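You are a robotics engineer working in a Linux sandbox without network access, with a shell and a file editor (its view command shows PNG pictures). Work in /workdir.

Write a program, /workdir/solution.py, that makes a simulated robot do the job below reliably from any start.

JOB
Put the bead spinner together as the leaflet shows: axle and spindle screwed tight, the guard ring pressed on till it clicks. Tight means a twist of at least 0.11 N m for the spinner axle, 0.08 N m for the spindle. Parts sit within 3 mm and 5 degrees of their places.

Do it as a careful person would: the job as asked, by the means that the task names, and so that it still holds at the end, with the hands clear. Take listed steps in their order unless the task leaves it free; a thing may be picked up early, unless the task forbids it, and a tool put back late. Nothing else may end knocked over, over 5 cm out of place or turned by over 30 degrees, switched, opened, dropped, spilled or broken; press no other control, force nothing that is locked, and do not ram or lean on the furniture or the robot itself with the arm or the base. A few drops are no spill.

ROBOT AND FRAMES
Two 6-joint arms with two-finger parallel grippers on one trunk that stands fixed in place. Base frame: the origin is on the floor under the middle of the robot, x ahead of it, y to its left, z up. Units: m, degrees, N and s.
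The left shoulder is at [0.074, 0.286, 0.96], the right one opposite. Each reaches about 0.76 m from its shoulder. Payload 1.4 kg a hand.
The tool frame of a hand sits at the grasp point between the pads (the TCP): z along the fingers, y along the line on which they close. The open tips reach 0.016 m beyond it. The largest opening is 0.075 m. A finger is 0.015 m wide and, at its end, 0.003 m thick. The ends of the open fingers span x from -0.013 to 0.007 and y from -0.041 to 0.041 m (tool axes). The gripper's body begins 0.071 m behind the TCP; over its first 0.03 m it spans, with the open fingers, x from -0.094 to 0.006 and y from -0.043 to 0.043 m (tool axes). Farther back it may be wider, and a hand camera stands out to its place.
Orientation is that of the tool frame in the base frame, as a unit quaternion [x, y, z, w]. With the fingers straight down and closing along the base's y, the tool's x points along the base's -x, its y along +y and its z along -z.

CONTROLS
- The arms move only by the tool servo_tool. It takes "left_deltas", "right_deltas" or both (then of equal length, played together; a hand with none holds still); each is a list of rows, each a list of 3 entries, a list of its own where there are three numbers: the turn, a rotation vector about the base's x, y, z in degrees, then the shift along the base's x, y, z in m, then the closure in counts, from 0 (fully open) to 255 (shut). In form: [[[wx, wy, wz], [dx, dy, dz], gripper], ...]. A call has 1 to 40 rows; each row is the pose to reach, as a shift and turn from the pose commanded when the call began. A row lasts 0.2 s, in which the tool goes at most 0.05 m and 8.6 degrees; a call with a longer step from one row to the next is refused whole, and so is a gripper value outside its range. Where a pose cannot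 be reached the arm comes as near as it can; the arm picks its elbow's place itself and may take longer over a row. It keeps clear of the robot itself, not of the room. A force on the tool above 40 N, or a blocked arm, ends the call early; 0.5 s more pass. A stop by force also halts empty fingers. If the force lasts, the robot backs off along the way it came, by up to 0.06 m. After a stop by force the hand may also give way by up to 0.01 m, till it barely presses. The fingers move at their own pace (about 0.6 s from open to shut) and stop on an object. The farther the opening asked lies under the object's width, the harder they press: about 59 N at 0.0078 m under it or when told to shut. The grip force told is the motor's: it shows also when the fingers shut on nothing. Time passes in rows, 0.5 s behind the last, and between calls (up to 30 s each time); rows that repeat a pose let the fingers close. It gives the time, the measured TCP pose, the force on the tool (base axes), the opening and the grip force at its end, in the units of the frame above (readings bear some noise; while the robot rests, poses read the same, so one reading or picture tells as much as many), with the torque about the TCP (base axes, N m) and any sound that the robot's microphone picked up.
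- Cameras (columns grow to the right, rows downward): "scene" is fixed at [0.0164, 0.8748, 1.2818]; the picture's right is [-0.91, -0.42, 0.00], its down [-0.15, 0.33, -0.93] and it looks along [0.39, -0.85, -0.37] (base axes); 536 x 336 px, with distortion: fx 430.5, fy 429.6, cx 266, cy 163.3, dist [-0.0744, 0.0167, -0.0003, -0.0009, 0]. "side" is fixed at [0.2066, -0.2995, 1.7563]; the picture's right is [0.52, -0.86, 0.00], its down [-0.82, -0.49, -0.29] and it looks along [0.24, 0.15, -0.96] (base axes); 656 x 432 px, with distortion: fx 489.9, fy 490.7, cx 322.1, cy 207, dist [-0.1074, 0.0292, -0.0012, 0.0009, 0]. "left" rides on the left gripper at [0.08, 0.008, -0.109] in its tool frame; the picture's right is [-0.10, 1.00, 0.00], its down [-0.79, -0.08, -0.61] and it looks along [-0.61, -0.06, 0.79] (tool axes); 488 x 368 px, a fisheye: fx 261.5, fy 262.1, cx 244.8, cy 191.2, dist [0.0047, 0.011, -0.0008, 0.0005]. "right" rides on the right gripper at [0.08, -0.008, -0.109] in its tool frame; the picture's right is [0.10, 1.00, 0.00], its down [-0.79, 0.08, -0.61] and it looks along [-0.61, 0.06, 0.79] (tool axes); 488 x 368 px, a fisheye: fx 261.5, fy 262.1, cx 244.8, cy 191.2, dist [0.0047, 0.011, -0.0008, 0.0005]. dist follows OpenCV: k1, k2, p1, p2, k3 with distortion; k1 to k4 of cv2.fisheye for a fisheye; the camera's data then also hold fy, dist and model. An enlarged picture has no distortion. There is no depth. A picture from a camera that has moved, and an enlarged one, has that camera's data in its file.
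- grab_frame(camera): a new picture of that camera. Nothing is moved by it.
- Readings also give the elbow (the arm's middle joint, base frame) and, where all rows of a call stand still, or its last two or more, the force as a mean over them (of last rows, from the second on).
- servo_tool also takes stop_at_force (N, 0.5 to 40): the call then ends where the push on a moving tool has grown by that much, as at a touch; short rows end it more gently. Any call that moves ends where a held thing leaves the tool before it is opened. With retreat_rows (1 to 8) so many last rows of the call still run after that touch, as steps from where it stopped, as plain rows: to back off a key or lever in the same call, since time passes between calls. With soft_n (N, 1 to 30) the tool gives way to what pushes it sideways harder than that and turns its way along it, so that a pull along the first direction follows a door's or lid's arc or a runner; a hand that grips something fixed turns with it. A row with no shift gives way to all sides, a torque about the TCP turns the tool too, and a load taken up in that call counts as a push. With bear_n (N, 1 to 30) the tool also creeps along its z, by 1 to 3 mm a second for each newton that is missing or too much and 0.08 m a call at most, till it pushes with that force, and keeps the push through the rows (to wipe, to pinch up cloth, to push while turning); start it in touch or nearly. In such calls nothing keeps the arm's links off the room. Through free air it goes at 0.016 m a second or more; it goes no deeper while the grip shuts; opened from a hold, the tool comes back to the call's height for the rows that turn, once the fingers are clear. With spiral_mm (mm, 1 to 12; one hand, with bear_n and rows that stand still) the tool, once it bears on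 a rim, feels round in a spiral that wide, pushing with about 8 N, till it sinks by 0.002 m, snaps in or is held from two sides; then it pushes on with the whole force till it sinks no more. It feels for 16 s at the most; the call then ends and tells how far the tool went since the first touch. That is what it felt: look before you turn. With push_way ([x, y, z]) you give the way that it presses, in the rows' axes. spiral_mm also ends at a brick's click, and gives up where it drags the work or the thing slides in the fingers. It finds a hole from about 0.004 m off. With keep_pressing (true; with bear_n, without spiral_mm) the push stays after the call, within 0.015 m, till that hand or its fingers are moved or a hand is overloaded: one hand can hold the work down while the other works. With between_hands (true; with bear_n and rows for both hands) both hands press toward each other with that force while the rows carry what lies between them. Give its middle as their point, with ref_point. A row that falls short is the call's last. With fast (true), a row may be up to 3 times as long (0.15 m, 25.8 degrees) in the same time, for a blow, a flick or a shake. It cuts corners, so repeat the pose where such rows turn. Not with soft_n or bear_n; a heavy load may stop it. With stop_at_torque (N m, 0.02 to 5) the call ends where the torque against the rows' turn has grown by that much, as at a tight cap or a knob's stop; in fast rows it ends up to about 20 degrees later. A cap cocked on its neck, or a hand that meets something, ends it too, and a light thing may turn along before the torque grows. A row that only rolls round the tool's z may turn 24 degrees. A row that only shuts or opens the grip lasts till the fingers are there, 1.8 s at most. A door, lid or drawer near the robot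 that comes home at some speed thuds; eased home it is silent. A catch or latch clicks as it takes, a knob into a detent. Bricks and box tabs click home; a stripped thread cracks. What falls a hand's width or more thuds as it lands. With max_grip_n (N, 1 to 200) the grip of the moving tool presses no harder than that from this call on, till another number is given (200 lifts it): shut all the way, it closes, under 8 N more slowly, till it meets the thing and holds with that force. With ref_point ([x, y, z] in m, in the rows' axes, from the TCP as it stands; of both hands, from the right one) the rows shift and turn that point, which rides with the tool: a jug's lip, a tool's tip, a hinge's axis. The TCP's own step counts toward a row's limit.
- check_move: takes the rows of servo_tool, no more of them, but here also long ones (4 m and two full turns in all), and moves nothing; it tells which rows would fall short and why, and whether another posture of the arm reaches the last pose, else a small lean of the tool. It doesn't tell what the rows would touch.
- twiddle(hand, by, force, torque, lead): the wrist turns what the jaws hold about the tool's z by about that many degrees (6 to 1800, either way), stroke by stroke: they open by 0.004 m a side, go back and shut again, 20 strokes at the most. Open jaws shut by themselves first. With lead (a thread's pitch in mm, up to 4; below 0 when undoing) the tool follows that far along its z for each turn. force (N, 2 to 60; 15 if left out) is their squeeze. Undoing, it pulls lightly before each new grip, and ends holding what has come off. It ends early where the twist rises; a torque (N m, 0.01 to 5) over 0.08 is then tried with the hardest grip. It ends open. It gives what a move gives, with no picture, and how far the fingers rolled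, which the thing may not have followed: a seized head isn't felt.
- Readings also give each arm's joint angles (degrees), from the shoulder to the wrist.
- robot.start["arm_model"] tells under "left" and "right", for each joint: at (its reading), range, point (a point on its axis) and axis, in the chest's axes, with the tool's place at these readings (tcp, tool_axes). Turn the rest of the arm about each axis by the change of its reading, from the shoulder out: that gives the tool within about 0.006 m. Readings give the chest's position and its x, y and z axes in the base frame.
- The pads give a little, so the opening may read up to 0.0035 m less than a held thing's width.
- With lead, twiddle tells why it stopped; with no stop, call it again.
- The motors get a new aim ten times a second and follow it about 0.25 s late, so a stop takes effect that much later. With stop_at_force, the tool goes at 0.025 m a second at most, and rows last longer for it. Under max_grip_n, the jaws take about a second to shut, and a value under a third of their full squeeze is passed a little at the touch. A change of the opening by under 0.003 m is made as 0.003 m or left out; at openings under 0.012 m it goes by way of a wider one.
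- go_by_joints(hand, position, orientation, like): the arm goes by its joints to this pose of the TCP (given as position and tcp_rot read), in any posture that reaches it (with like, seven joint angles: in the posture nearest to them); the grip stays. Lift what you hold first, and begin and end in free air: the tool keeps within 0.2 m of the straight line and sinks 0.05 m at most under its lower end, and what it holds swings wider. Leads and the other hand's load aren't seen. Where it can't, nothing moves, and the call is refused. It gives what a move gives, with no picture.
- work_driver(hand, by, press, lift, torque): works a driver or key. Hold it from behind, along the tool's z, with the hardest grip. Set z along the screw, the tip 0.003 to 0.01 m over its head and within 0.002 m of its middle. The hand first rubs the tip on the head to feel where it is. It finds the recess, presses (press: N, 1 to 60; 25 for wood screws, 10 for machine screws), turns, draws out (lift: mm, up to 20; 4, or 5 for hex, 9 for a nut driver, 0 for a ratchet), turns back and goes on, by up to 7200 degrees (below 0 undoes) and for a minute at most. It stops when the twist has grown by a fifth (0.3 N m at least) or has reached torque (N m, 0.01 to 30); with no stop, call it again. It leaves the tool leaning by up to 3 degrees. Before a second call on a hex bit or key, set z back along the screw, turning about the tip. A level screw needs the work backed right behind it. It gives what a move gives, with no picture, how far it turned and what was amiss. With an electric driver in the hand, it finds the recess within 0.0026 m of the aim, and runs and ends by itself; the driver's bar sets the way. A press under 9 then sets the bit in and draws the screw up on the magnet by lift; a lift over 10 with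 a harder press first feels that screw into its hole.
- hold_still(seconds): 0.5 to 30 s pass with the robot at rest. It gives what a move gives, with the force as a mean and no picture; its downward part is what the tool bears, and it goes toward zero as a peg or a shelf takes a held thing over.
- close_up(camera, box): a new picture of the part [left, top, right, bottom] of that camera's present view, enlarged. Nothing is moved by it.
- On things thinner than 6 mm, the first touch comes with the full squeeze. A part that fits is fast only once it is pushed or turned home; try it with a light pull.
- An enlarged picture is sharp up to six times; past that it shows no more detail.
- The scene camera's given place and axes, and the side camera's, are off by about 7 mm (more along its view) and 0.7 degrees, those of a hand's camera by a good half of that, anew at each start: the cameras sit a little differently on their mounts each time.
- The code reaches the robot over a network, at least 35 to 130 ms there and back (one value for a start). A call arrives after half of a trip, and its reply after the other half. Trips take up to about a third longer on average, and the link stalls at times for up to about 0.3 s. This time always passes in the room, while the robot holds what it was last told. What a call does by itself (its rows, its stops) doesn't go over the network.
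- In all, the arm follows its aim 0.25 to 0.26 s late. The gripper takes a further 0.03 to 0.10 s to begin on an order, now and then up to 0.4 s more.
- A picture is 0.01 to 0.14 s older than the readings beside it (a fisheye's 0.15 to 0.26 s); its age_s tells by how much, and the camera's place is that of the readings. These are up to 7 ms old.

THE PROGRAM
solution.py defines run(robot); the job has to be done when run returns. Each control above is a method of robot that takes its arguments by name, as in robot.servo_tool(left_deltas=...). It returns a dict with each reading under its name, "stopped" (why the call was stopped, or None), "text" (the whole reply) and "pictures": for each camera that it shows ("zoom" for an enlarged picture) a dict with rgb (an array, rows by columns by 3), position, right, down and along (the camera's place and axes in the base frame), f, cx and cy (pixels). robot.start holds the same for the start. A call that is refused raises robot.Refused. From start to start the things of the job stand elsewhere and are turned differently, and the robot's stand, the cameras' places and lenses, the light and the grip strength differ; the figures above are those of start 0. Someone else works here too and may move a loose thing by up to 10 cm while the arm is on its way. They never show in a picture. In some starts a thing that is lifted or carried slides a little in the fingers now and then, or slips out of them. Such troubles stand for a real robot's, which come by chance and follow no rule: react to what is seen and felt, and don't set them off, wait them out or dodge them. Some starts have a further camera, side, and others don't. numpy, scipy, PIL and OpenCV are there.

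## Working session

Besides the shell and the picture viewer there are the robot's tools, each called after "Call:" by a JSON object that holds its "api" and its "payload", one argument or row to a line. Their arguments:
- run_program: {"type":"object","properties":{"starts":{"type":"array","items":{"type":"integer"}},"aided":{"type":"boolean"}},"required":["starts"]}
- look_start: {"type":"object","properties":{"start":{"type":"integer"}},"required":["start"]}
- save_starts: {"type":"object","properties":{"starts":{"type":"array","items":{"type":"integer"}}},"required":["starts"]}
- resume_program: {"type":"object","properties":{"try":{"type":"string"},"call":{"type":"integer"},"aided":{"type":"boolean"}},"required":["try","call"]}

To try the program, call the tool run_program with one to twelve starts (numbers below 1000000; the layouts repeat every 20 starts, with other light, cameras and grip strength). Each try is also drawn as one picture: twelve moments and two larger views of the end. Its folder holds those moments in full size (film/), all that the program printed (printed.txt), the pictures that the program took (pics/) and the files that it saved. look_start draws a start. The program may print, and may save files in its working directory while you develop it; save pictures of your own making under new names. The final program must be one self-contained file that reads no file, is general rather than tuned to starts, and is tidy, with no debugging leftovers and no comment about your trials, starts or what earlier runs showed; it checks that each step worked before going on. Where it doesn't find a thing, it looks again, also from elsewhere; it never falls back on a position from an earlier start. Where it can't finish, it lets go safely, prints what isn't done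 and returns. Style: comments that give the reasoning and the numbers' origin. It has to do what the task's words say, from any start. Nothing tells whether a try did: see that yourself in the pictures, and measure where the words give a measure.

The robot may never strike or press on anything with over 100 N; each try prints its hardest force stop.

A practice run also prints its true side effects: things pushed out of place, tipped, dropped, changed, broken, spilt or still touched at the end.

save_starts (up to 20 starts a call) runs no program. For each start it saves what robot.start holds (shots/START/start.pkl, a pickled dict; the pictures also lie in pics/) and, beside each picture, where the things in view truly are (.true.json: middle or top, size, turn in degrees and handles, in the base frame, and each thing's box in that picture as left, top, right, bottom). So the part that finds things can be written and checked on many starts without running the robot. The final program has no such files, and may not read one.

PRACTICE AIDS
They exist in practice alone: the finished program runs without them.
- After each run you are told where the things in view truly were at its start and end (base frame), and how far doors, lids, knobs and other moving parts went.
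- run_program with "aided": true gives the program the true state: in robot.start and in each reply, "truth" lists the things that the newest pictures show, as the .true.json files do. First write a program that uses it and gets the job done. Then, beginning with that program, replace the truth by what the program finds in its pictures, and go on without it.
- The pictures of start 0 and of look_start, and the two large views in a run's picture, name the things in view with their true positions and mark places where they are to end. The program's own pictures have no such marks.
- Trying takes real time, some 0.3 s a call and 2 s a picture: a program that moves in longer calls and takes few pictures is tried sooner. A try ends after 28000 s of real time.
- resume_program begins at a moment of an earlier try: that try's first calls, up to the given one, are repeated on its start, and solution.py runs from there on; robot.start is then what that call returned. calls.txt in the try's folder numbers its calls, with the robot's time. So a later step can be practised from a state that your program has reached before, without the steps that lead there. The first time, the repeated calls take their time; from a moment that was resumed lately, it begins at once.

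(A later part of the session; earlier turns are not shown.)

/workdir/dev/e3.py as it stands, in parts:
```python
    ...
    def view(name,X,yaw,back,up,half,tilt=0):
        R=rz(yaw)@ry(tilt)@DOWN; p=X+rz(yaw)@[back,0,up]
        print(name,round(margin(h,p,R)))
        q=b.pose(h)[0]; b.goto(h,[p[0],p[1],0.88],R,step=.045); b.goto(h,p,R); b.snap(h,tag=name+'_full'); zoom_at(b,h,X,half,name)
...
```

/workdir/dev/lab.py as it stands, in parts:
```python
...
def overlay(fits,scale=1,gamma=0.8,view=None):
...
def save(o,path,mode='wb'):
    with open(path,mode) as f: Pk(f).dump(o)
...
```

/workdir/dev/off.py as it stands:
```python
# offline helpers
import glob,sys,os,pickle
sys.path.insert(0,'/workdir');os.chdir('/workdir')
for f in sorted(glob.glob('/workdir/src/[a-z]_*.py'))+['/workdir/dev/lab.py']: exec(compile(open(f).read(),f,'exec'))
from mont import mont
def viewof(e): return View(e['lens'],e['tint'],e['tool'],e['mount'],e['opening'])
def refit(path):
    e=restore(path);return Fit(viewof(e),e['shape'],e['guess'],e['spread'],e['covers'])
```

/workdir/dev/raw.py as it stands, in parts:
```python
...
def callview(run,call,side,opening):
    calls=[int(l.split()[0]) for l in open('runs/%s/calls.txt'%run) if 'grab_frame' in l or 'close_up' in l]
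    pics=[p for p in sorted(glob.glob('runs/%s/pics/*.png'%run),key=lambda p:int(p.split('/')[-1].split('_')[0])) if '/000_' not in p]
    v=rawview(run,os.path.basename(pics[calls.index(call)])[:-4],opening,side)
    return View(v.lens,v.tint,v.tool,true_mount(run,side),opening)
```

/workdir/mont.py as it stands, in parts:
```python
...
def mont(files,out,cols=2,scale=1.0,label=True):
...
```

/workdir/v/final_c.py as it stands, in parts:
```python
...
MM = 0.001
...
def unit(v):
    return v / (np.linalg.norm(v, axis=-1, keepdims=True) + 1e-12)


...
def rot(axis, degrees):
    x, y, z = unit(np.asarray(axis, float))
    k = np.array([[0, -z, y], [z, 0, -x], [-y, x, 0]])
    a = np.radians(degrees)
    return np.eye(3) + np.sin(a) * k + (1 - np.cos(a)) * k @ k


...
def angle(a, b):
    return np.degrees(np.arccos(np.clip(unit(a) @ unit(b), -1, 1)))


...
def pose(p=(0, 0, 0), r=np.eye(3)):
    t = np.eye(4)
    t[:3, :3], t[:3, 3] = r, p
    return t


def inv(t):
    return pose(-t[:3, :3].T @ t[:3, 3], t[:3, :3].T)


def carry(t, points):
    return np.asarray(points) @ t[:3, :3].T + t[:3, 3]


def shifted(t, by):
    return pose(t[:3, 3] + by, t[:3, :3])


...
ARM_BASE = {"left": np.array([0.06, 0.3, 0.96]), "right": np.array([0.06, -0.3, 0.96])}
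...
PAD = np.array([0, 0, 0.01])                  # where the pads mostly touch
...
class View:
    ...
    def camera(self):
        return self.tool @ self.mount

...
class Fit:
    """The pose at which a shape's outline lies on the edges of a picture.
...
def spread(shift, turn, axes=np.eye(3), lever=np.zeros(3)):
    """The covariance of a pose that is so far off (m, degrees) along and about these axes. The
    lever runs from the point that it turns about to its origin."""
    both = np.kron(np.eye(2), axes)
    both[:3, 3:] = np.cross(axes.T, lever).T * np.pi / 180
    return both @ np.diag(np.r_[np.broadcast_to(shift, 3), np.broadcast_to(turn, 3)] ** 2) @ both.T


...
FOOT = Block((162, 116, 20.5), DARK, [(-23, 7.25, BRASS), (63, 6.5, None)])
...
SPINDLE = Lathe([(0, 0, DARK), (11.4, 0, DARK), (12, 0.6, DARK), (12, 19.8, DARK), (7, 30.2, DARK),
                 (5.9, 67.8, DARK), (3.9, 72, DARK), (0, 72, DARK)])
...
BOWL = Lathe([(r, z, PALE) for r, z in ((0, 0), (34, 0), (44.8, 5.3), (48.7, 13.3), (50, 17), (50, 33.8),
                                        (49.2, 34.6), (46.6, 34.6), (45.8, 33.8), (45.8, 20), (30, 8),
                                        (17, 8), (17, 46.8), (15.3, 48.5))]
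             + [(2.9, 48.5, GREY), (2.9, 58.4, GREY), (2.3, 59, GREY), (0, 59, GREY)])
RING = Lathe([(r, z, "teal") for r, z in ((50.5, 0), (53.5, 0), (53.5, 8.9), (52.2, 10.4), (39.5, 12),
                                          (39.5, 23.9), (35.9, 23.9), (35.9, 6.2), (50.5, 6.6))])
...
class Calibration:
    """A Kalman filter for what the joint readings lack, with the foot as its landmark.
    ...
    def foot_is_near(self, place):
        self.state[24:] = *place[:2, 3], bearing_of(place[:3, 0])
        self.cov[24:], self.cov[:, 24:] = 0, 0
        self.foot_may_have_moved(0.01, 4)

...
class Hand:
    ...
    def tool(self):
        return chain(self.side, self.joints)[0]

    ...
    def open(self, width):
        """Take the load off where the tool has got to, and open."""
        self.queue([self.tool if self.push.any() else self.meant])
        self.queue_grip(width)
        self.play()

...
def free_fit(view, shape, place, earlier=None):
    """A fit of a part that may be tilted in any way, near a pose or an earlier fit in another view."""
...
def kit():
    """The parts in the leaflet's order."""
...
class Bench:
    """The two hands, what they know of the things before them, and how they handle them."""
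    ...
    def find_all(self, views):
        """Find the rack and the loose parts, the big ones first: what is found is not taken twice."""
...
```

View /workdir/v/a.png

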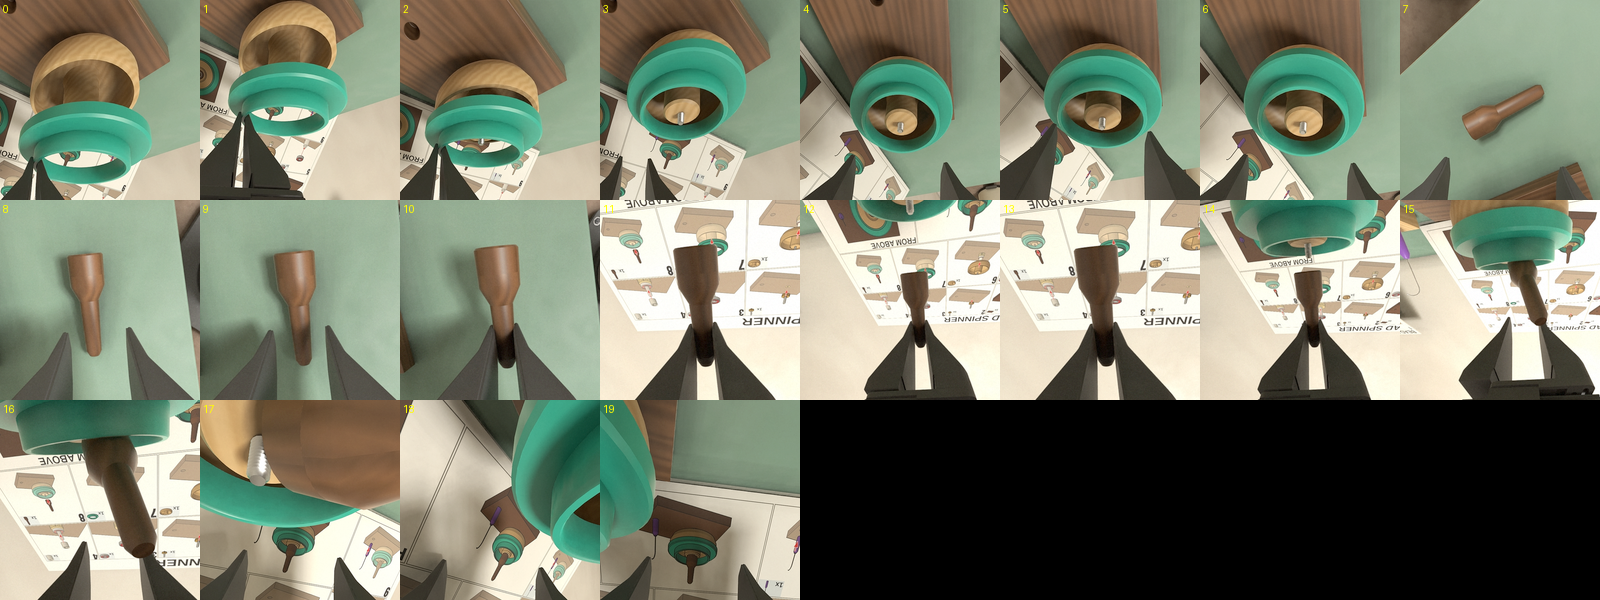

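View /workdir/v/b.png

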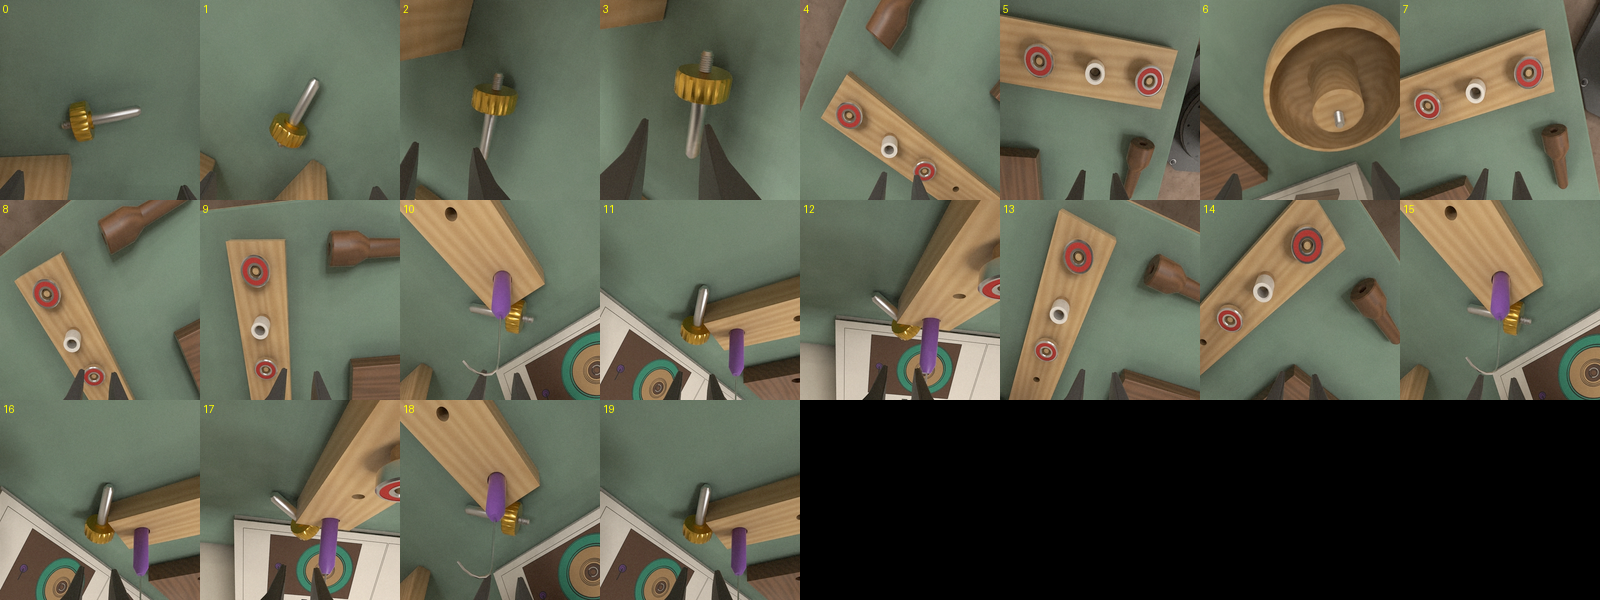

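```bash
cd /workdir; sed -n 116,198p src/f_bench.py; cat src/e_finding.py
```

```text
    # The front of the robot's own platform, with the margin that the robot keeps from it.
    PLATFORM = box(np.array([0.16, -0.44, 0.72]), np.array([0.175, 0.44, 0.84]), 8 * MM)
    FAR = 0.03

    def __init__(self, clouds, push, shunned):
        self.tree, self.push, self.shunned = cKDTree(np.vstack([self.PLATFORM, *clouds])), push, shunned

    def distance(self, points):
        return min(self.FAR, self.tree.query(points, distance_upper_bound=self.FAR)[0].min())

    def clearance(self, tool, opening):
        """How far the hand stays from things and from the table, which the tips may come near."""
        points = gripper(round(opening, 3))
        placed = carry(tool, points)
        over_table = (placed[:, 2] - TABLE + 3 * MM * (points[:, 2] > 0.008)).min()
        return over_table if over_table < 2 * MM else min(over_table, self.distance(placed))

    def cost(self, side, tool, opening, rise=0.0, least=4 * MM):
        """What speaks against a pose and the way up from it: joints near their limits, things near
        the hand, a soft arm, and earlier failures. Points are about 4 mm apart, so anything nearer
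        may be touching."""
        room = joint_room(side, tool)
        if room > 2 and rise:
            room = min(room, joint_room(side, raised(tool, rise)) + 3)
        gap = self.clearance(tool, opening) if room > 2 else 0
        if gap < least:
            return np.inf
        # An aim more than about 0.125 m ahead of the tool counts as a blocked arm.
        q = joints_for(side, tool)
        ahead = np.linalg.norm((chain(side, q + lead(side, q, -self.push * Z, PAD))[0] - tool)[:3, 3])
        failures = sum(side == arm and np.linalg.norm(difference(tool, there) / np.repeat([0.1, 25], 3)) < 1
                       for arm, there in self.shunned)
        return (np.exp((2 - room) / 10) + 1.5 * np.exp((4 * MM - gap) / (5 * MM)) + (ahead / 0.075) ** 3
                + 0.4 * failures)

    def ways(self, side, places, held, opening, *how):
        """(cost, tool pose) for a part in one grip at each of these places."""
        return [(self.cost(side, place @ inv(held), opening, *how), place @ inv(held)) for place in places]

    def longest_stroke(self, sides, place, grips, opening, most, rise=0.055, apart_from=None):
        """The best clockwise stroke about a standing part: (cost, side, first tool pose, degrees).
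        Another hand's pose may be given; the arms then need 65 degrees between their headings."""
        strokes = []
        for side, held in itertools.product(sides, grips):
            costs, tools = zip(*self.ways(side, all_round(pose(place[:3, 3])), held, opening, rise))
            if apart_from is not None:
                costs = [cost if ARM_SIGN[side] * (bearing_of(tool[:3, 2]) - bearing_of(apart_from[:3, 2])) > 65
                         else np.inf for cost, tool in zip(costs, tools)]
            for first, steps in itertools.product(range(len(costs)), range(3, most // 10 + 1)):
                if steps <= first:
                    strokes.append((max(costs[first - steps:first + 1]) + 1.2 * most / (10 * steps),
                                    side, tools[first], 10 * steps))
        return cheapest(strokes, "no arm has room to turn it" if apart_from is None else None)


def cheapest(options, lack=None):
    """The option whose first entry, its cost, is least; Trouble or None if none is possible."""
    best = min(options, key=lambda option: option[0], default=[np.inf])
    if np.isfinite(best[0]):
        return best
    if lack:
        raise Trouble(lack)


def hook_risk(held, turn, opening):
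    """What speaks against a grip on the needle whose hook is turned so: the fingers would meet the
    wire, or they would if they were some mm off."""
    hook = carry(held @ pose(r=rot(Z, turn)), HOOK)
    return sum(cost for slip, cost in ((0, np.inf), (3 * MM, 1.2), (6 * MM, 0.6)) if any(
        in_gripper(hook + way * slip * held[:3, 0], opening, 1.5 * MM).any() for way in (1, -1)))


def lookouts(side, point, turn, distance):
    """Tool poses from which a point shows in the half of the picture that the fingers leave free,
    the steepest first."""
    axes = [leaning(bearing_of(point - ARM_BASE[side]) + turn, lean) for lean in range(0, 60, 5)]
    tools = [pose(point - r @ ([0.08, 0, -0.109] + distance * rot(Y, -19) @ Z), r) for r in axes]
    return [tool for tool in tools if joint_room(side, tool) > 5 and tool[0, 3] > 0.2]


PARKED = {"left": pose([0.22, 0.42, 0.98], leaning(30, 0)),
          "right": pose([0.22, -0.42, 0.98], leaning(-30, 0))}
OTHER = {"left": "right", "right": "left"}


# ---------------------------------------------------------------- finding things on the table

def plan_grid(cell):
    """The part of the table's plane that the arms can work on."""
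    return np.stack(np.meshgrid(np.arange(0.15, 0.78, cell), np.arange(-0.6, 0.46, cell), TABLE,
                                indexing="ij"), -1)[:, :, 0]


CELL = 2 * MM
PLAN = plan_grid(CELL)


def resting(shape, tilt=0):
    """A shape that rests on the table over the origin, tipped toward +x."""
    r = rot(Y, tilt)
    low = (shape.surface(CELL)[0] @ r[2]).min()
    return pose((TABLE - low) * Z - r @ shape.middle * [1, 1, 0], r)


def is_round(shape, place):
    """Whether a thing looks the same from all sides, as a turned part does that stands upright."""
    return isinstance(shape, Lathe) and place[2, 2] > 0.9


def ground(boards, points):
    """The table, or the top of one of the boards, under these points."""
    under = points * [1, 1, 0]
    for board, place in boards:
        under[(abs(carry(inv(place), points)) < board.half + 3 * MM)[..., :2].all(-1), 2] = board.height
    return under


def squared(shape, place, upright=25):
    """A turned part's pose without the roll about its own axis, which no picture shows: one that
    is tilted by less than so many degrees is set upright, and any other gets its x downward."""
    if isinstance(shape, Block):
        return pose(place[:3, 3], rot(Z, bearing_of(place[:3, 0])))
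    axis = place[:3, 2]
    r = np.eye(3) if angle(axis, Z) < upright else rot(Z, bearing_of(axis)) @ rot(Y, angle(axis, Z))
    return pose(carry(place, shape.middle) - r @ shape.middle, r)


def at_rest(shape, rest, place, boards):
    """A resting pose, moved to lie under this pose and turned to its heading."""
    heading = bearing_of(place[:3, 2]) if rest[2, 2] < 0.9 else 0
    return pose(ground(boards, carry(place, shape.middle)), rot(Z, heading)) @ rest


def telling_colours(shape):
    """Polished steel mirrors what is around it, so its grey tells little."""
    return set(shape.colours) - {GREY} or {GREY}


def stencils(shape, rest):
    """For each colour of a resting shape, a filter that answers to that colour where the shape
    has it from above, and to its lack around the shape; and the mean height of what shows."""
    p, colours = shape.surface(CELL / 2)
    p = carry(rest, p)
    order, half = np.argsort(p[:, 2]), int(shape.size / 2 / CELL) + 6
    top = np.full((2 * half + 1,) * 2, -1)
    top[tuple(np.round(p[order, :2] / CELL).astype(int).T + half)] = order
    away = distance_transform_edt(top < 0)
    around = (away > 1.5) & (away < 4.5)
    masks = {colour: (top >= 0) & (colours[top] == colour)
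             for colour in (telling_colours(shape) if is_round(shape, rest) else set(colours))}
    return ({colour: np.float32(mask / mask.sum() - 0.8 * around / around.sum())
             for colour, mask in masks.items() if mask.sum() > 15}, p[top[top >= 0], 2].mean())


def sightings(view, shape, rest, others, under):
    """The likeliest places of a shape that rests so, by its colours, as (score, pose)."""
    filters, level = stencils(shape, rest)
    uv, mask = view.pixels(under + level * Z), view.without(others)
    maps = {colour: sample(np.float32(likeness(view.features, colour) * mask), uv, cv2.BORDER_CONSTANT)
            for colour in filters}
    headings = [0] if is_round(shape, rest) else range(0, 360, 12)
    scores = []
    for heading in headings:
        scores.append(0)
        for colour, kernel in filters.items():
            spin = cv2.getRotationMatrix2D((len(kernel) // 2,) * 2, heading, 1)
            scores[-1] += cv2.filter2D(maps[colour], -1, cv2.warpAffine(kernel, spin, kernel.shape))
    best, found = np.max(scores, axis=0) / len(filters), []
    for _ in range(3):
        i, j = np.unravel_index(best.argmax(), best.shape)
        if best[i, j] < 0.12:
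            break
        heading = headings[np.argmax([score[i, j] for score in scores])]
        found.append((best[i, j], pose(under[i, j], rot(Z, heading)) @ rest))
        best[np.linalg.norm(PLAN - PLAN[i, j], axis=2) < 0.6 * shape.size] = 0
    return found


def rest_spread(shape, place, shift, rise):
    """How far off a resting part may be: mostly along the table, and in its heading."""
    return spread([shift, shift, rise], [1, 1, 0.01 if is_round(shape, place) else min(8, 2 * shift / MM)])


def free_fit(view, shape, place, earlier=None):
    """A fit of a part that may be tilted in any way, near a pose or an earlier fit in another view."""
    def fit_near(place, shift, tilt):
        return Fit(view, shape, place, spread(shift, [tilt, tilt, 0.01], place[:3, :3], -place[:3, :3] @ shape.middle))

    if earlier and earlier.support > 0.45:
        return Fit(view, shape, earlier.pose, np.linalg.inv(earlier.information + earlier.prior) + spread(3 * MM, 1.5))
    middle = carry(place, shape.middle)
    guesses = [place] + [raised(turned(place, rot(axis, 20), middle), 0.1 * shape.size) for axis in (X, Y, -X, -Y)]
    fits = [fit_near(fit_near(guess, 8 * MM, 12).pose, 3 * MM, 4) for guess in guesses]
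    return max(fits, key=lambda fit: fit.support)


def search(views, shape, rests, others=(), boards=(), astray=False, rise=2 * MM):
    """The best fit of a shape in any of the views, with its merit; None if nothing is like it.
    Only a part that has gone astray is looked for on the boards too, or leaning on something."""
    under = ground(boards if astray else (), PLAN)
    seen = [(score, place, view) for view in views for rest in rests
            for score, place in sightings(view, shape, rest, others, under)
            if astray or not ground(boards, carry(place, shape.middle))[2]]
    fits = []
    for rank, (score, place, view) in enumerate(sorted(seen, key=lambda s: -s[0])[:16 if astray else 8]):
        fit = Fit(view, shape, place, rest_spread(shape, place, 4 * MM + rise, rise))
        # A small outline that is free to tilt fits almost anywhere.
        if astray and shape.size > 0.08 and rank < 4 and fit.support < 0.6:
            fit = free_fit(view, shape, place)
        # What really is there shows at the same place from elsewhere.
        witnesses = {id(other) for _, there, other in seen
                     if np.linalg.norm(carry(there, shape.middle) - carry(place, shape.middle)) < 0.02}
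        fit.merit = (fit.support + score) / 2 * ramp(fit.count, 8, 24) + astray * 0.05 * (len(witnesses) - 2)
        fits.append(fit)
    return max(fits, key=lambda fit: fit.merit, default=None)


def stands_at(views, shape, place, covers):
    """How sure it is that a part stands about there, by its outline and by its telling colour in the
    second best of the views; and just where it stands."""
    points, colours = shape.surface(max(MM, shape.size / 25))
    colour, found = min(telling_colours(shape)), []
    for view in views:
        fit = Fit(view, shape, place, rest_spread(shape, place, 3 * MM, 1.5 * MM), covers)
        eye, p = view.camera[:3, 3], carry(fit.pose, points[colours == colour])
        p = p[view.shows(p) & ~hidden(p + MM * unit(eye - p), eye, [(shape, fit.pose), *covers])]
        match = likeness(sample(view.features, view.pixels(p)[None]), colour).mean() if len(p) else 0
        found.append((np.sqrt(fit.support * match) * ramp(fit.count, 6, 14), fit.pose))
    found.sort(key=lambda one: -one[0])
    return found[1][0], shifted(place, (found[0][1] - place)[:3, 3] * [1, 1, 0])


HOOK_TURNS = np.arange(0, 360, 1.5)


def hook_scores(view, place):
    """For each turn of the needle's hook from the x axis of its handle's pose, the mm of wire that
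    it accounts for. Polished wire has no colour of its own: it is a thin line unlike both its sides."""
    image, pixel = np.log(view.rgb + 12), view.pixel_size(carry(place, HOOK[0])) / MM
    shifts = np.stack(np.meshgrid(*[np.arange(-3, 3.1, 0.2)] * 2), -1).reshape(-1, 2) / pixel
    doubt = 0.6 * ((shifts * pixel) ** 2).sum(1)

    def worth(points, weight):
        uv = view.pixels(points)
        along = np.gradient(uv, axis=0)
        across = unit(along)[:, None, ::-1] * [1, -1] * 1.1 / pixel
        mid, *sides = (sample(image, uv[:, None] + shifts + k * across) for k in (0, -1, 1))
        a, b = (mid - side for side in sides)
        ridge = np.sqrt(np.maximum((a * b).sum(2), 0))
        length = np.linalg.norm(along, axis=1) * pixel * weight * view.shows(points)
        return length @ (ridge / np.hypot(ridge, 0.1) - 0.4)

    stem = carry(place, STEM)
    stem_worth, near_stem = worth(stem[-20:], 1) - doubt, cKDTree(view.pixels(stem))
    scores = []
    for turn in HOOK_TURNS:
        hook = carry(place @ pose(r=rot(Z, turn)), HOOK)
        apart = ramp(near_stem.query(view.pixels(hook))[0] * pixel, 0.6, 1.4)
        scores.append((worth(hook, apart) + stem_worth).max() - stem_worth.max())
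    return np.array(scores)


def clutter(views, known):
    """Points on whatever else stands on the table, and the table's front and left edges.

    Space is free where some view sees the green top through it. What is never seen free counts
    as 85 mm high, like the tallest parts of the other kit, and rises toward the middle of a wide
    patch as a leaning leaflet does."""
    cell, heights = 6 * MM, np.arange(0, 0.09, 0.01)
    grid = plan_grid(cell)
    free = np.zeros((len(heights), *grid.shape[:2]), bool)
    for view in views:
        green = (likeness(view.features, "table") > 0.3) & (view.rgb[..., 1] > 25)
        clear = cv2.erode(np.float32(green | (view.without(known) == 0)), np.ones((4, 4)))
        near = np.linalg.norm(grid - view.camera[:3, 3], axis=2) < 0.56
        for layer, height in zip(free, heights):
            layer |= near & (sample(clear, view.pixels(grid + height * Z), cv2.BORDER_CONSTANT) > 0.5)
    top = grid[cv2.morphologyEx(np.uint8(free[0]), cv2.MORPH_OPEN, np.ones((5, 5))) > 0]
    front, left = np.percentile(top[:, 0], 1), np.percentile(top[:, 1], 99.5)
    tall = np.maximum(0.085, 1.3 * cell * distance_transform_edt(~free[0]))
    height = np.where(free.any(0), heights[free.argmax(0)], tall)
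    height *= (grid[..., 0] > front + 0.02) & (grid[..., 1] < left - 0.02)
    height = cv2.dilate(height, np.ones((3, 3)))       # views that disagree eat into a thing
    lowest_beside = cv2.erode(height, np.ones((3, 3)))
    points = [grid[(z <= height) & (z > lowest_beside - cell) & (height > 0)] + z * Z
              for z in np.arange(cell, 0.27, cell)]
    return np.vstack(points), front, left
```

```bash
cd /workdir; sed -n 340,360p runs/069_start339/calls.txt | tr '\n' ';'; cat > dev/t71.py <<'EOF'
exec(open('/workdir/dev/raw.py').read())
run='069_start339';K=kit();sp,ring=K[6],K[5]
calls=[int(l.split()[0]) for l in open('runs/%s/calls.txt'%run) if 'grab_frame' in l or 'close_up' in l]
side='right'
vs={c:callview(run,c,side,0.0115 if c<355 else 0.03) for c in (343,346,347,351,357,358)}
for c,v in vs.items(): print(c,mm(v.tool[:3,3]),round(angle(v.tool[:3,2],-Z),1))
held=None;place=pose([0.566,-0.082,0.802]);ims=[]
for cn,cf in ((343,346),(347,351)):
    vn,vf=vs[cn],vs[cf]
    if held is None:
        held=inv(vn.tool)@max([Fit(vn,SPINDLE,vn.tool@g,spread([3*MM,0.7*MM,3*MM],[1.5,4,1.5],vn.tool[:3,:3])) for g in sp.grips],key=lambda f:f.support).pose
        place=Fit(vf,RING,place,spread(8*MM,2)).pose
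    fn=Fit(vn,SPINDLE,vn.tool@held,spread([1*MM,0.7*MM,1*MM],[1.5,1.2,1.5],vn.tool[:3,:3],(vn.tool@held)[:3,3]-carry(vn.tool,PAD)))
    held=inv(vn.tool)@fn.pose
    ff=Fit(vf,RING,place,spread(3*MM,1),[(SPINDLE,vf.tool@held)]);place=ff.pose
    ahead=unit((vf.tool[:3,2]-vf.tool[:3,0])*[1,1,0]);A=np.c_[ahead,np.cross(Z,ahead),Z]
    d=(vf.tool@held)[:3,3]-carry(place,(sp.seat-ring.seat)+11*MM*Z)
    print(cn,cf,'%.2f %.2f/%d'%(fn.support,ff.support,ff.count),'tip-mouth',mm(d@A),'ring up',np.round(np.degrees(place[:3,2]@A),1)[:2],'spindle up',np.round(np.degrees((vf.tool@held)[:3,2]@A),1)[:2],'ring',mm(place[:3,3]),'held',mm(held[:3,3]))
    fb=Fit(vf,BOWL,place@pose(K[4].seat-ring.seat),spread(0.01*MM,0.01),[(RING,place)])
    ims+=[overlay([fn],1),overlay([ff,Fit(vf,SPINDLE,vf.tool@held,spread(0.01*MM,0.01)),fb],1)]
f=Fit(vs[357],RING,place,spread(4*MM,2));print(f.support,mm(f.pose[:3,3]));ims+=[overlay([f],1),overlay([free_fit(vs[358],SPINDLE,f.pose@pose(0.03*Z))],1)]
mont(ims,'v/a.png',3)
EOF
python dev/t71.py
```

```text
340 566.8 s close_up;341 574.1 s servo_tool;342 574.2 s grab_frame;343 574.3 s close_up;344 575.4 s servo_tool;345 576.3 s servo_tool;346 576.4 s close_up;347 576.6 s close_up;348 578.1 s servo_tool;349 579.0 s servo_tool;350 580.0 s servo_tool;351 580.1 s close_up;352 581.4 s servo_tool;353 583.3 s servo_tool;354 584.8 s servo_tool;355 586.0 s servo_tool;356 586.0 s grab_frame;357 586.5 s close_up;358 586.7 s close_up;359 588.6 s servo_tool;360 592.9 s servo_tool;343 [539.  -80.7 937.4] 78.9
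346 [538.7 -82.5 937.4] 78.9
347 [538.6 -82.5 937.4] 78.9
351 [539.9 -81.6 905.5] 79.3
357 [537.4 -75.7 894.1] 78.4
358 [537.4 -75.7 894.1] 78.4
343 346 0.49 0.97/60 tip-mouth [-15.9   1.2  48. ] ring up [-1.4  0.7] spindle up [-5.1  0.6] ring [574.6 -88.8 802.3] held [50.9 -4.8 30.5]
347 351 0.62 0.60/189 tip-mouth [-14.3  -5.5  12.5] ring up [-2.2  2.2] spindle up [-2.5  2.6] ring [568.3 -82.2 805.8] held [52.6 -6.4 22.5]
0.7983193277310925 [560.4 -82.2 807.9]
```

View /workdir/v/a.png

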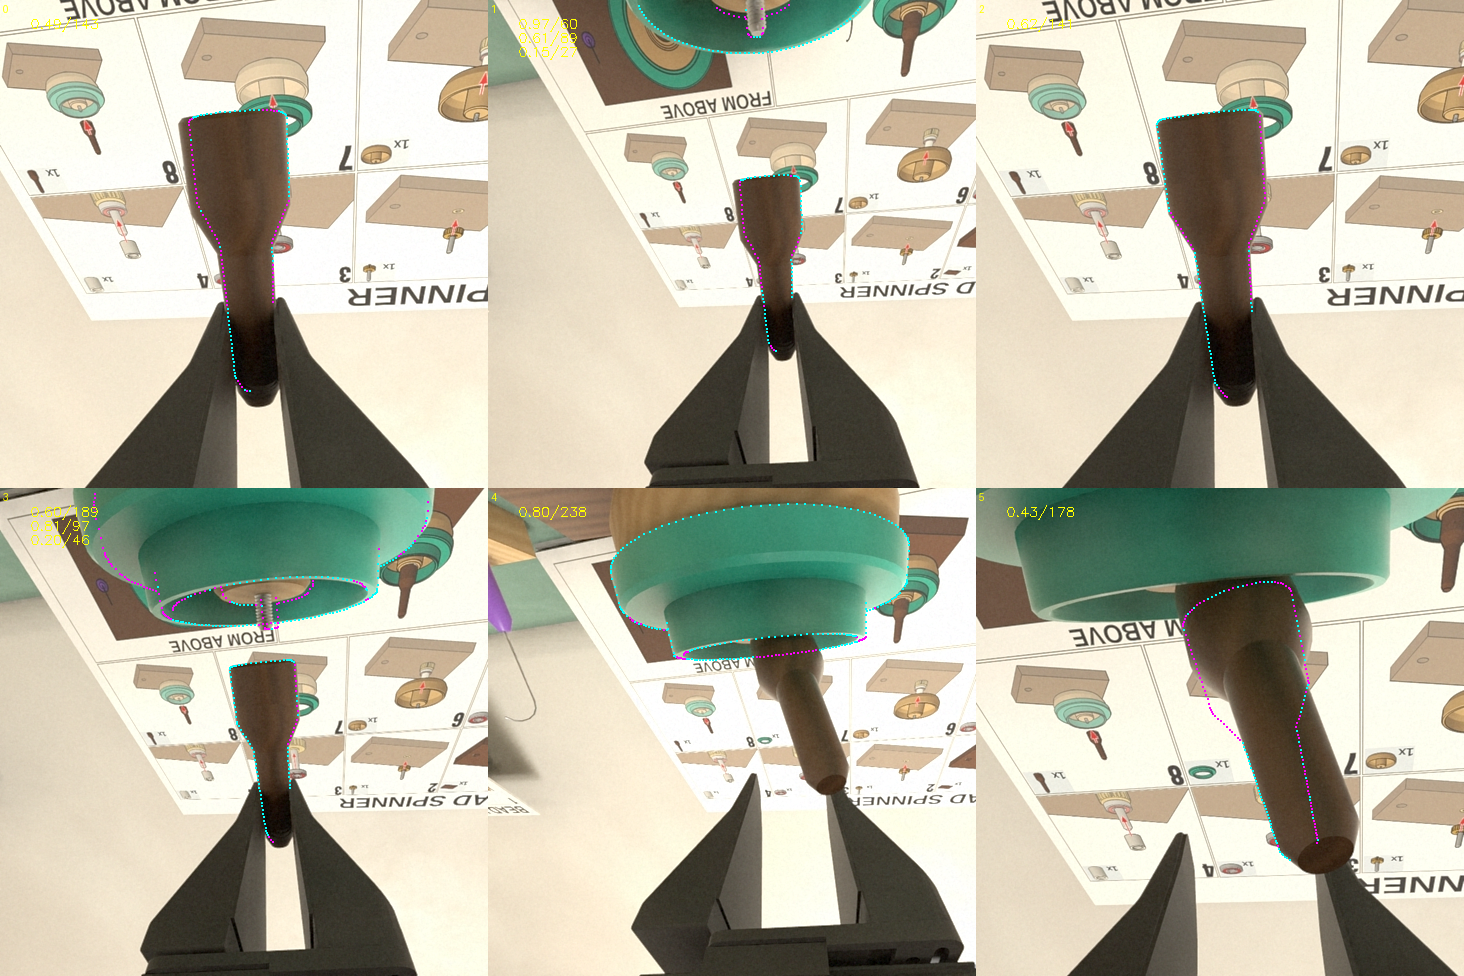

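```bash
cd /workdir; ls runs/069_start339/pics | grep -v json | grep -v zoom | sed -n 28,44p | tr '\n' ' '; sed -i "s/side='right'/side='left'/" dev/t71.py; python dev/t71.py
```

```text
317_right.png 337_right.png 365_right.png 382_left.png 396_left.png 402_left.png 404_left.png 406_left.png 409_right.png 411_right.png 413_right.png 420_left.png 422_left.png 424_left.png 427_right.png 429_right.png 431_right.png 343 [539.  -80.8 937.4] 78.9
346 [538.6 -82.6 937.4] 78.9
347 [538.6 -82.6 937.4] 78.9
351 [539.9 -81.7 905.5] 79.3
357 [537.4 -75.8 894.1] 78.4
358 [537.4 -75.8 894.1] 78.4
343 346 0.98 1.00/60 tip-mouth [-27.8   4.2  47.9] ring up [-1.3  1.5] spindle up [-2.   3.5] ring [578.7 -94.7 806.9] held [48.3  0.2 22.4]
347 351 0.96 0.56/191 tip-mouth [-21.1  -2.4  12.9] ring up [-1.8  3.1] spindle up [-2.3  3.3] ring [574.3 -87.6 810.1] held [48.3  0.3 22.2]
0.8085106382978723 [564.8 -87.7 812.3]
```

View /workdir/v/a.png

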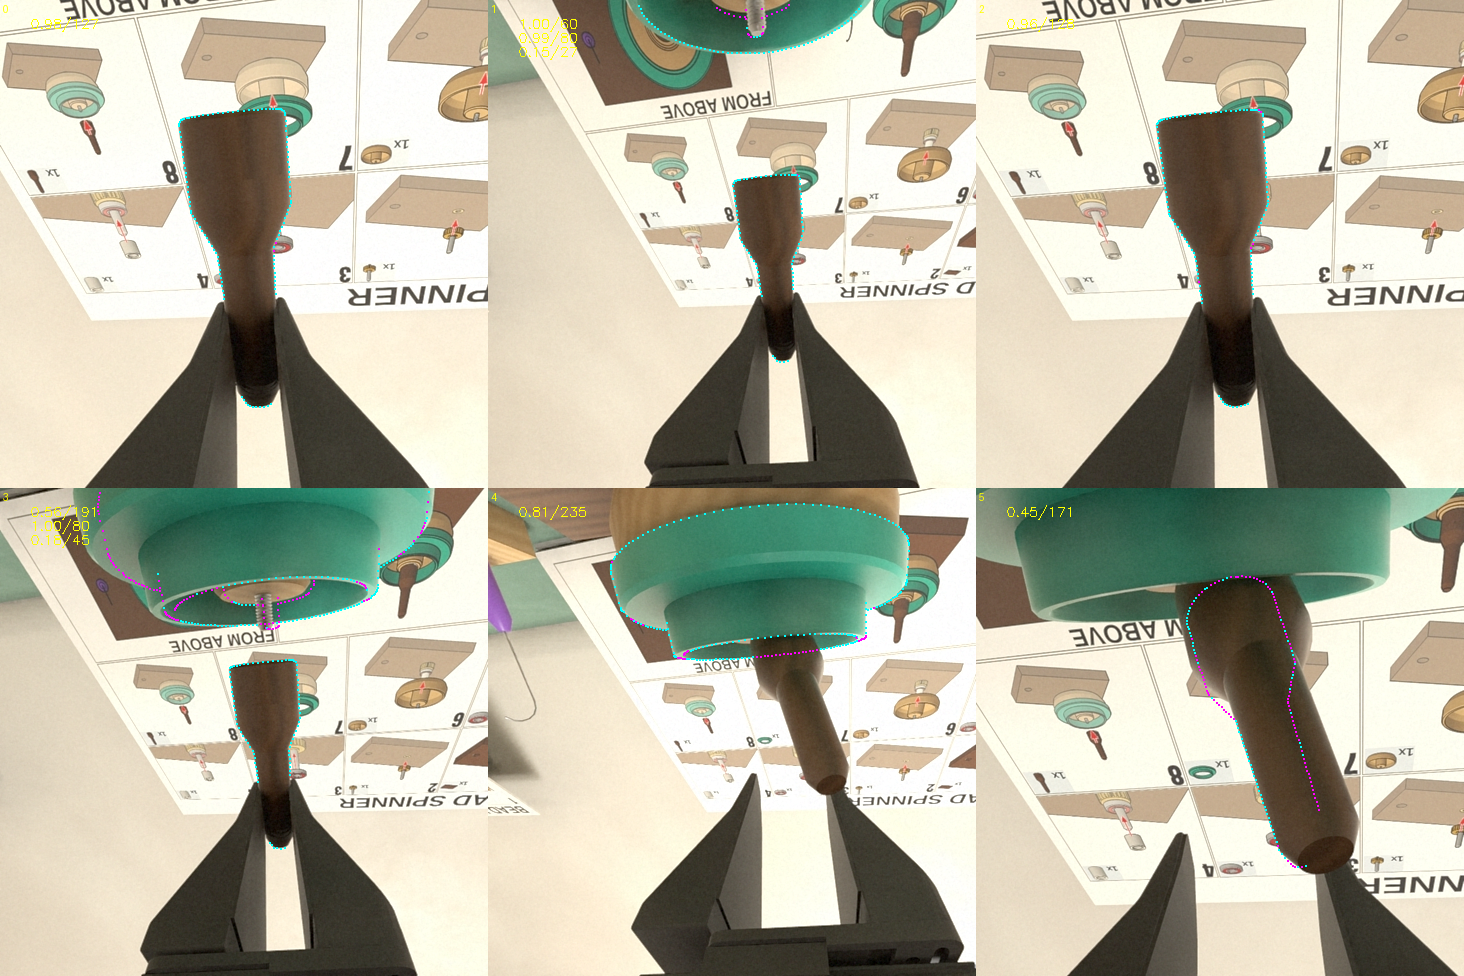

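```bash
cd /workdir; grep -h -A12 "SPINDLE" runs/06[0-5]_*/log.txt runs/05[5-9]_*/log.txt 2>/dev/null | grep " RING " | awk '{print $6}' | tr '\n' ' ' | cut -c1-1500; echo
cat > dev/t72.py <<'EOF'
exec(open('/workdir/dev/raw.py').read())
import time
run='069_start339'
v=callview(run,351,'left',0.0115);held=None
cov=[(SPINDLE,Fit(v,SPINDLE,v.tool@kit()[6].grips[1],spread(3*MM,3)).pose)]
def wide(fit):
    ray=unit(carry(fit.pose,fit.shape.middle)-fit.view.camera[:3,3])
    fits=[Fit(fit.view,fit.shape,Fit(fit.view,fit.shape,shifted(fit.pose,d*ray),spread(6*MM,1.5),fit.covers).pose,spread(2*MM,1),fit.covers) for d in (0,-12*MM,12*MM)]
    print('   ',[(round(f.support,2),mm(f.pose[:3,3]).tolist()) for f in fits])
for g in ((551,-82,810),(578,-94,807),(556,-80,806),(566,-87,812),(545,-78,816)):
    t=time.time();f=Fit(v,RING,pose(np.array(g)*MM,rot(X,-3)@rot(Y,-2)),spread(1*MM,0.5),cov);print(g,round(f.support,2),f.count,mm(f.pose[:3,3]));wide(f);print(time.time()-t)
EOF
cat > dev/t73.py <<'EOF'
exec(open('/workdir/dev/raw.py').read())
import time
run='069_start340'
calls=[int(l.split()[0]) for l in open('runs/%s/calls.txt'%run) if 'grab_frame' in l or 'close_up' in l]
pics=[p for p in sorted(glob.glob('runs/%s/pics/*.png'%run),key=lambda p:int(p.split('/')[-1].split('_')[0])) if '/000_' not in p]
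foot=pose([0.55,-0.082,0.74],rot(Z,-90))
views=[]
for c,p in zip(calls,pics):
    if 191<=c<=202:
        side=p.split('_')[-1][:-4];v=callview(run,c,side,0.0751 if side=='left' else 0.02)
        f=Fit(v,FOOT,foot,spread(12*MM,3));f=Fit(v,FOOT,f.pose,spread(3*MM,1.5));print(c,side,round(f.support,2),f.count)
        v.tool=foot@inv(f.pose)@v.tool;views.append(v)
b=Bench.__new__(Bench);b.calibration=Calibration();b.calibration.foot_is_near(foot);b.hands={s:type('H',(),dict(part=None))() for s in ARM_BASE}
b.parts=kit();b.axle,*b.stack,b.bowl,b.ring,b.spindle,b.needle=b.parts;b.rack=None;b.surveys=2;b.shunned=[];b.axle.astray=True
t=time.time();b.find_all(views);print(time.time()-t,[(p.name,None if p.place is None else mm(carry(p.place,p.shape.middle))) for p in b.parts])
save(dict(place=[p.place for p in b.parts],rack=b.rack,clutter=b.clutter,front=b.front,left=b.left),'st_340.pkl')
EOF
(python dev/t72.py > v/t72.txt 2>&1 & python dev/t73.py > v/t73.txt 2>&1; wait); cat v/t72.txt v/t73.txt
```

```text
0.93/71 0.59/217 0.79/216 0.35/222 0.71/166 0.88/318 0.91/256 0.87/286 0.85/93 0.64/217 0.63/220 0.31/220 0.74/189 0.82/298 0.88/234 0.72/280 0.63/131 0.66/230 0.68/231 0.28/232 0.87/193 0.91/340 0.95/256 0.88/291 0.61/176 0.80/220 0.23/220 0.63/174 0.83/257 0.94/254 0.89/229 0.62/120 0.71/226 0.25/231 0.83/179 0.86/335 0.95/256 0.83/292 0.73/115 0.62/226 0.60/218 0.65/225 0.22/227 0.88/164 0.92/349 0.94/257 0.81/289 0.71/134 0.81/225 0.21/228 0.89/188 0.90/346 0.92/253 0.87/283 0.91/113 0.78/221 0.63/185 0.83/305 0.93/226 0.79/267 0.95/178 0.90/250 0.23/249 0.84/200 0.91/376 0.89/254 0.88/201 0.72/158 0.76/243 0.76/250 0.79/250 0.80/256 0.77/225 0.92/328 0.95/258 0.90/236 0.66/144 0.73/246 0.80/242 0.80/276 0.87/223 0.84/234 0.83/178 0.79/230 0.79/222 0.81/254 0.92/196 0.82/148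 0.91/159 0.89/236 0.87/216 0.86/250 0.94/217 0.87/231 0.92/204 0.78/255 0.77/239 0.86/372 0.92/255 0.88/221 0.95/202 0.85/296 0.83/263 0.92/326 0.93/262 0.90/222 0.93/282 0.77/150 0.65/228 0.73/231 0.85/203 0.90/378 0.92/256 0.88/225 0.94/77 0.69/217 0.67/211 0.86/213 0.81/200 0.85/304 0.91/255 0.85/282 0.78/163 0.83/253 0.77/215 0.83/245 0.92/217 0.87/162 0.94/189 0.80/273 0.77/244 0.84/342 0.94/257 0.85/177 0.75/108 0.75/228 0.74/218 0.92/318 0.90/258 0.75/290 0.93/82 0.66/213 0.81/211 0.81/209 0.86/179 0.79/264 0.87/213 0.77/232 0.93/206 0.92/257 0.87/207 0.85/274 0.87/220 0.86/199 0.80/91 0.61/213 0.65/221 0.63/218 0.70/186 0.85/260 0.92/256 0.80/284 0.90/254 0.81/233 0.65/167 0.67/242 0.78/232 0.

(551, -82, 810) 0.32 271 [551.1 -83.  811.8]
    [(np.float64(0.55), [558.3, -85.4, 812.4]), (np.float64(0.35), [536.0, -75.5, 813.2]), (np.float64(0.81), [564.1, -88.0, 811.5])]
1.2934596538543701
(578, -94, 807) 0.45 193 [577.2 -92.8 809.7]
    [(np.float64(0.81), [564.1, -88.0, 811.5]), (np.float64(0.81), [564.1, -88.0, 811.5]), (np.float64(0.67), [566.3, -87.9, 811.2])]
1.0366566181182861
(556, -80, 806) 0.23 265 [554.8 -80.2 802.7]
    [(np.float64(0.36), [547.1, -77.7, 799.2]), (np.float64(0.35), [534.3, -67.7, 802.8]), (np.float64(0.37), [562.4, -88.9, 796.6])]
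1.5577733516693115
(566, -87, 812) 0.82 207 [564.4 -88.1 811.5]
    [(np.float64(0.81), [564.1, -88.0, 811.5]), (np.float64(0.57), [558.9, -85.6, 812.3]), (np.float64(0.81), [564.2, -88.0, 811.5])]
1.3229079246520996
(545, -78, 816) 0.28 227 [544.9 -79.2 815.4]
    [(np.float64(0.52), [558.2, -85.5, 812.4]), (np.float64(0.5), [555.3, -85.5, 812.8]), (np.float64(0.81), [563.9, -88.0, 811.5])]
1.272531509399414
191 left 0.9 167
193 left 0.94 117
195 left 0.87 83
198 right 0.77 124
200 right 0.86 140
202 right 0.69 118
26.57882261276245 [('axle', array([ 600.3, -281.2,  752.8])), ('first bearing', array([ 395.8, -238.5,  773.8])), ('sleeve', array([ 437.1, -242.5,  778.3])), ('second bearing', array([ 478.5, -249. ,  773.8])), ('bowl', array([547.7, 110.6, 769.5])), ('guard ring', array([390.5, 103.3, 752. ])), ('spindle', array([ 389.9, -147.9,  749.9])), ('needle', array([ 569.8, -254.6,  774.6]))]
```

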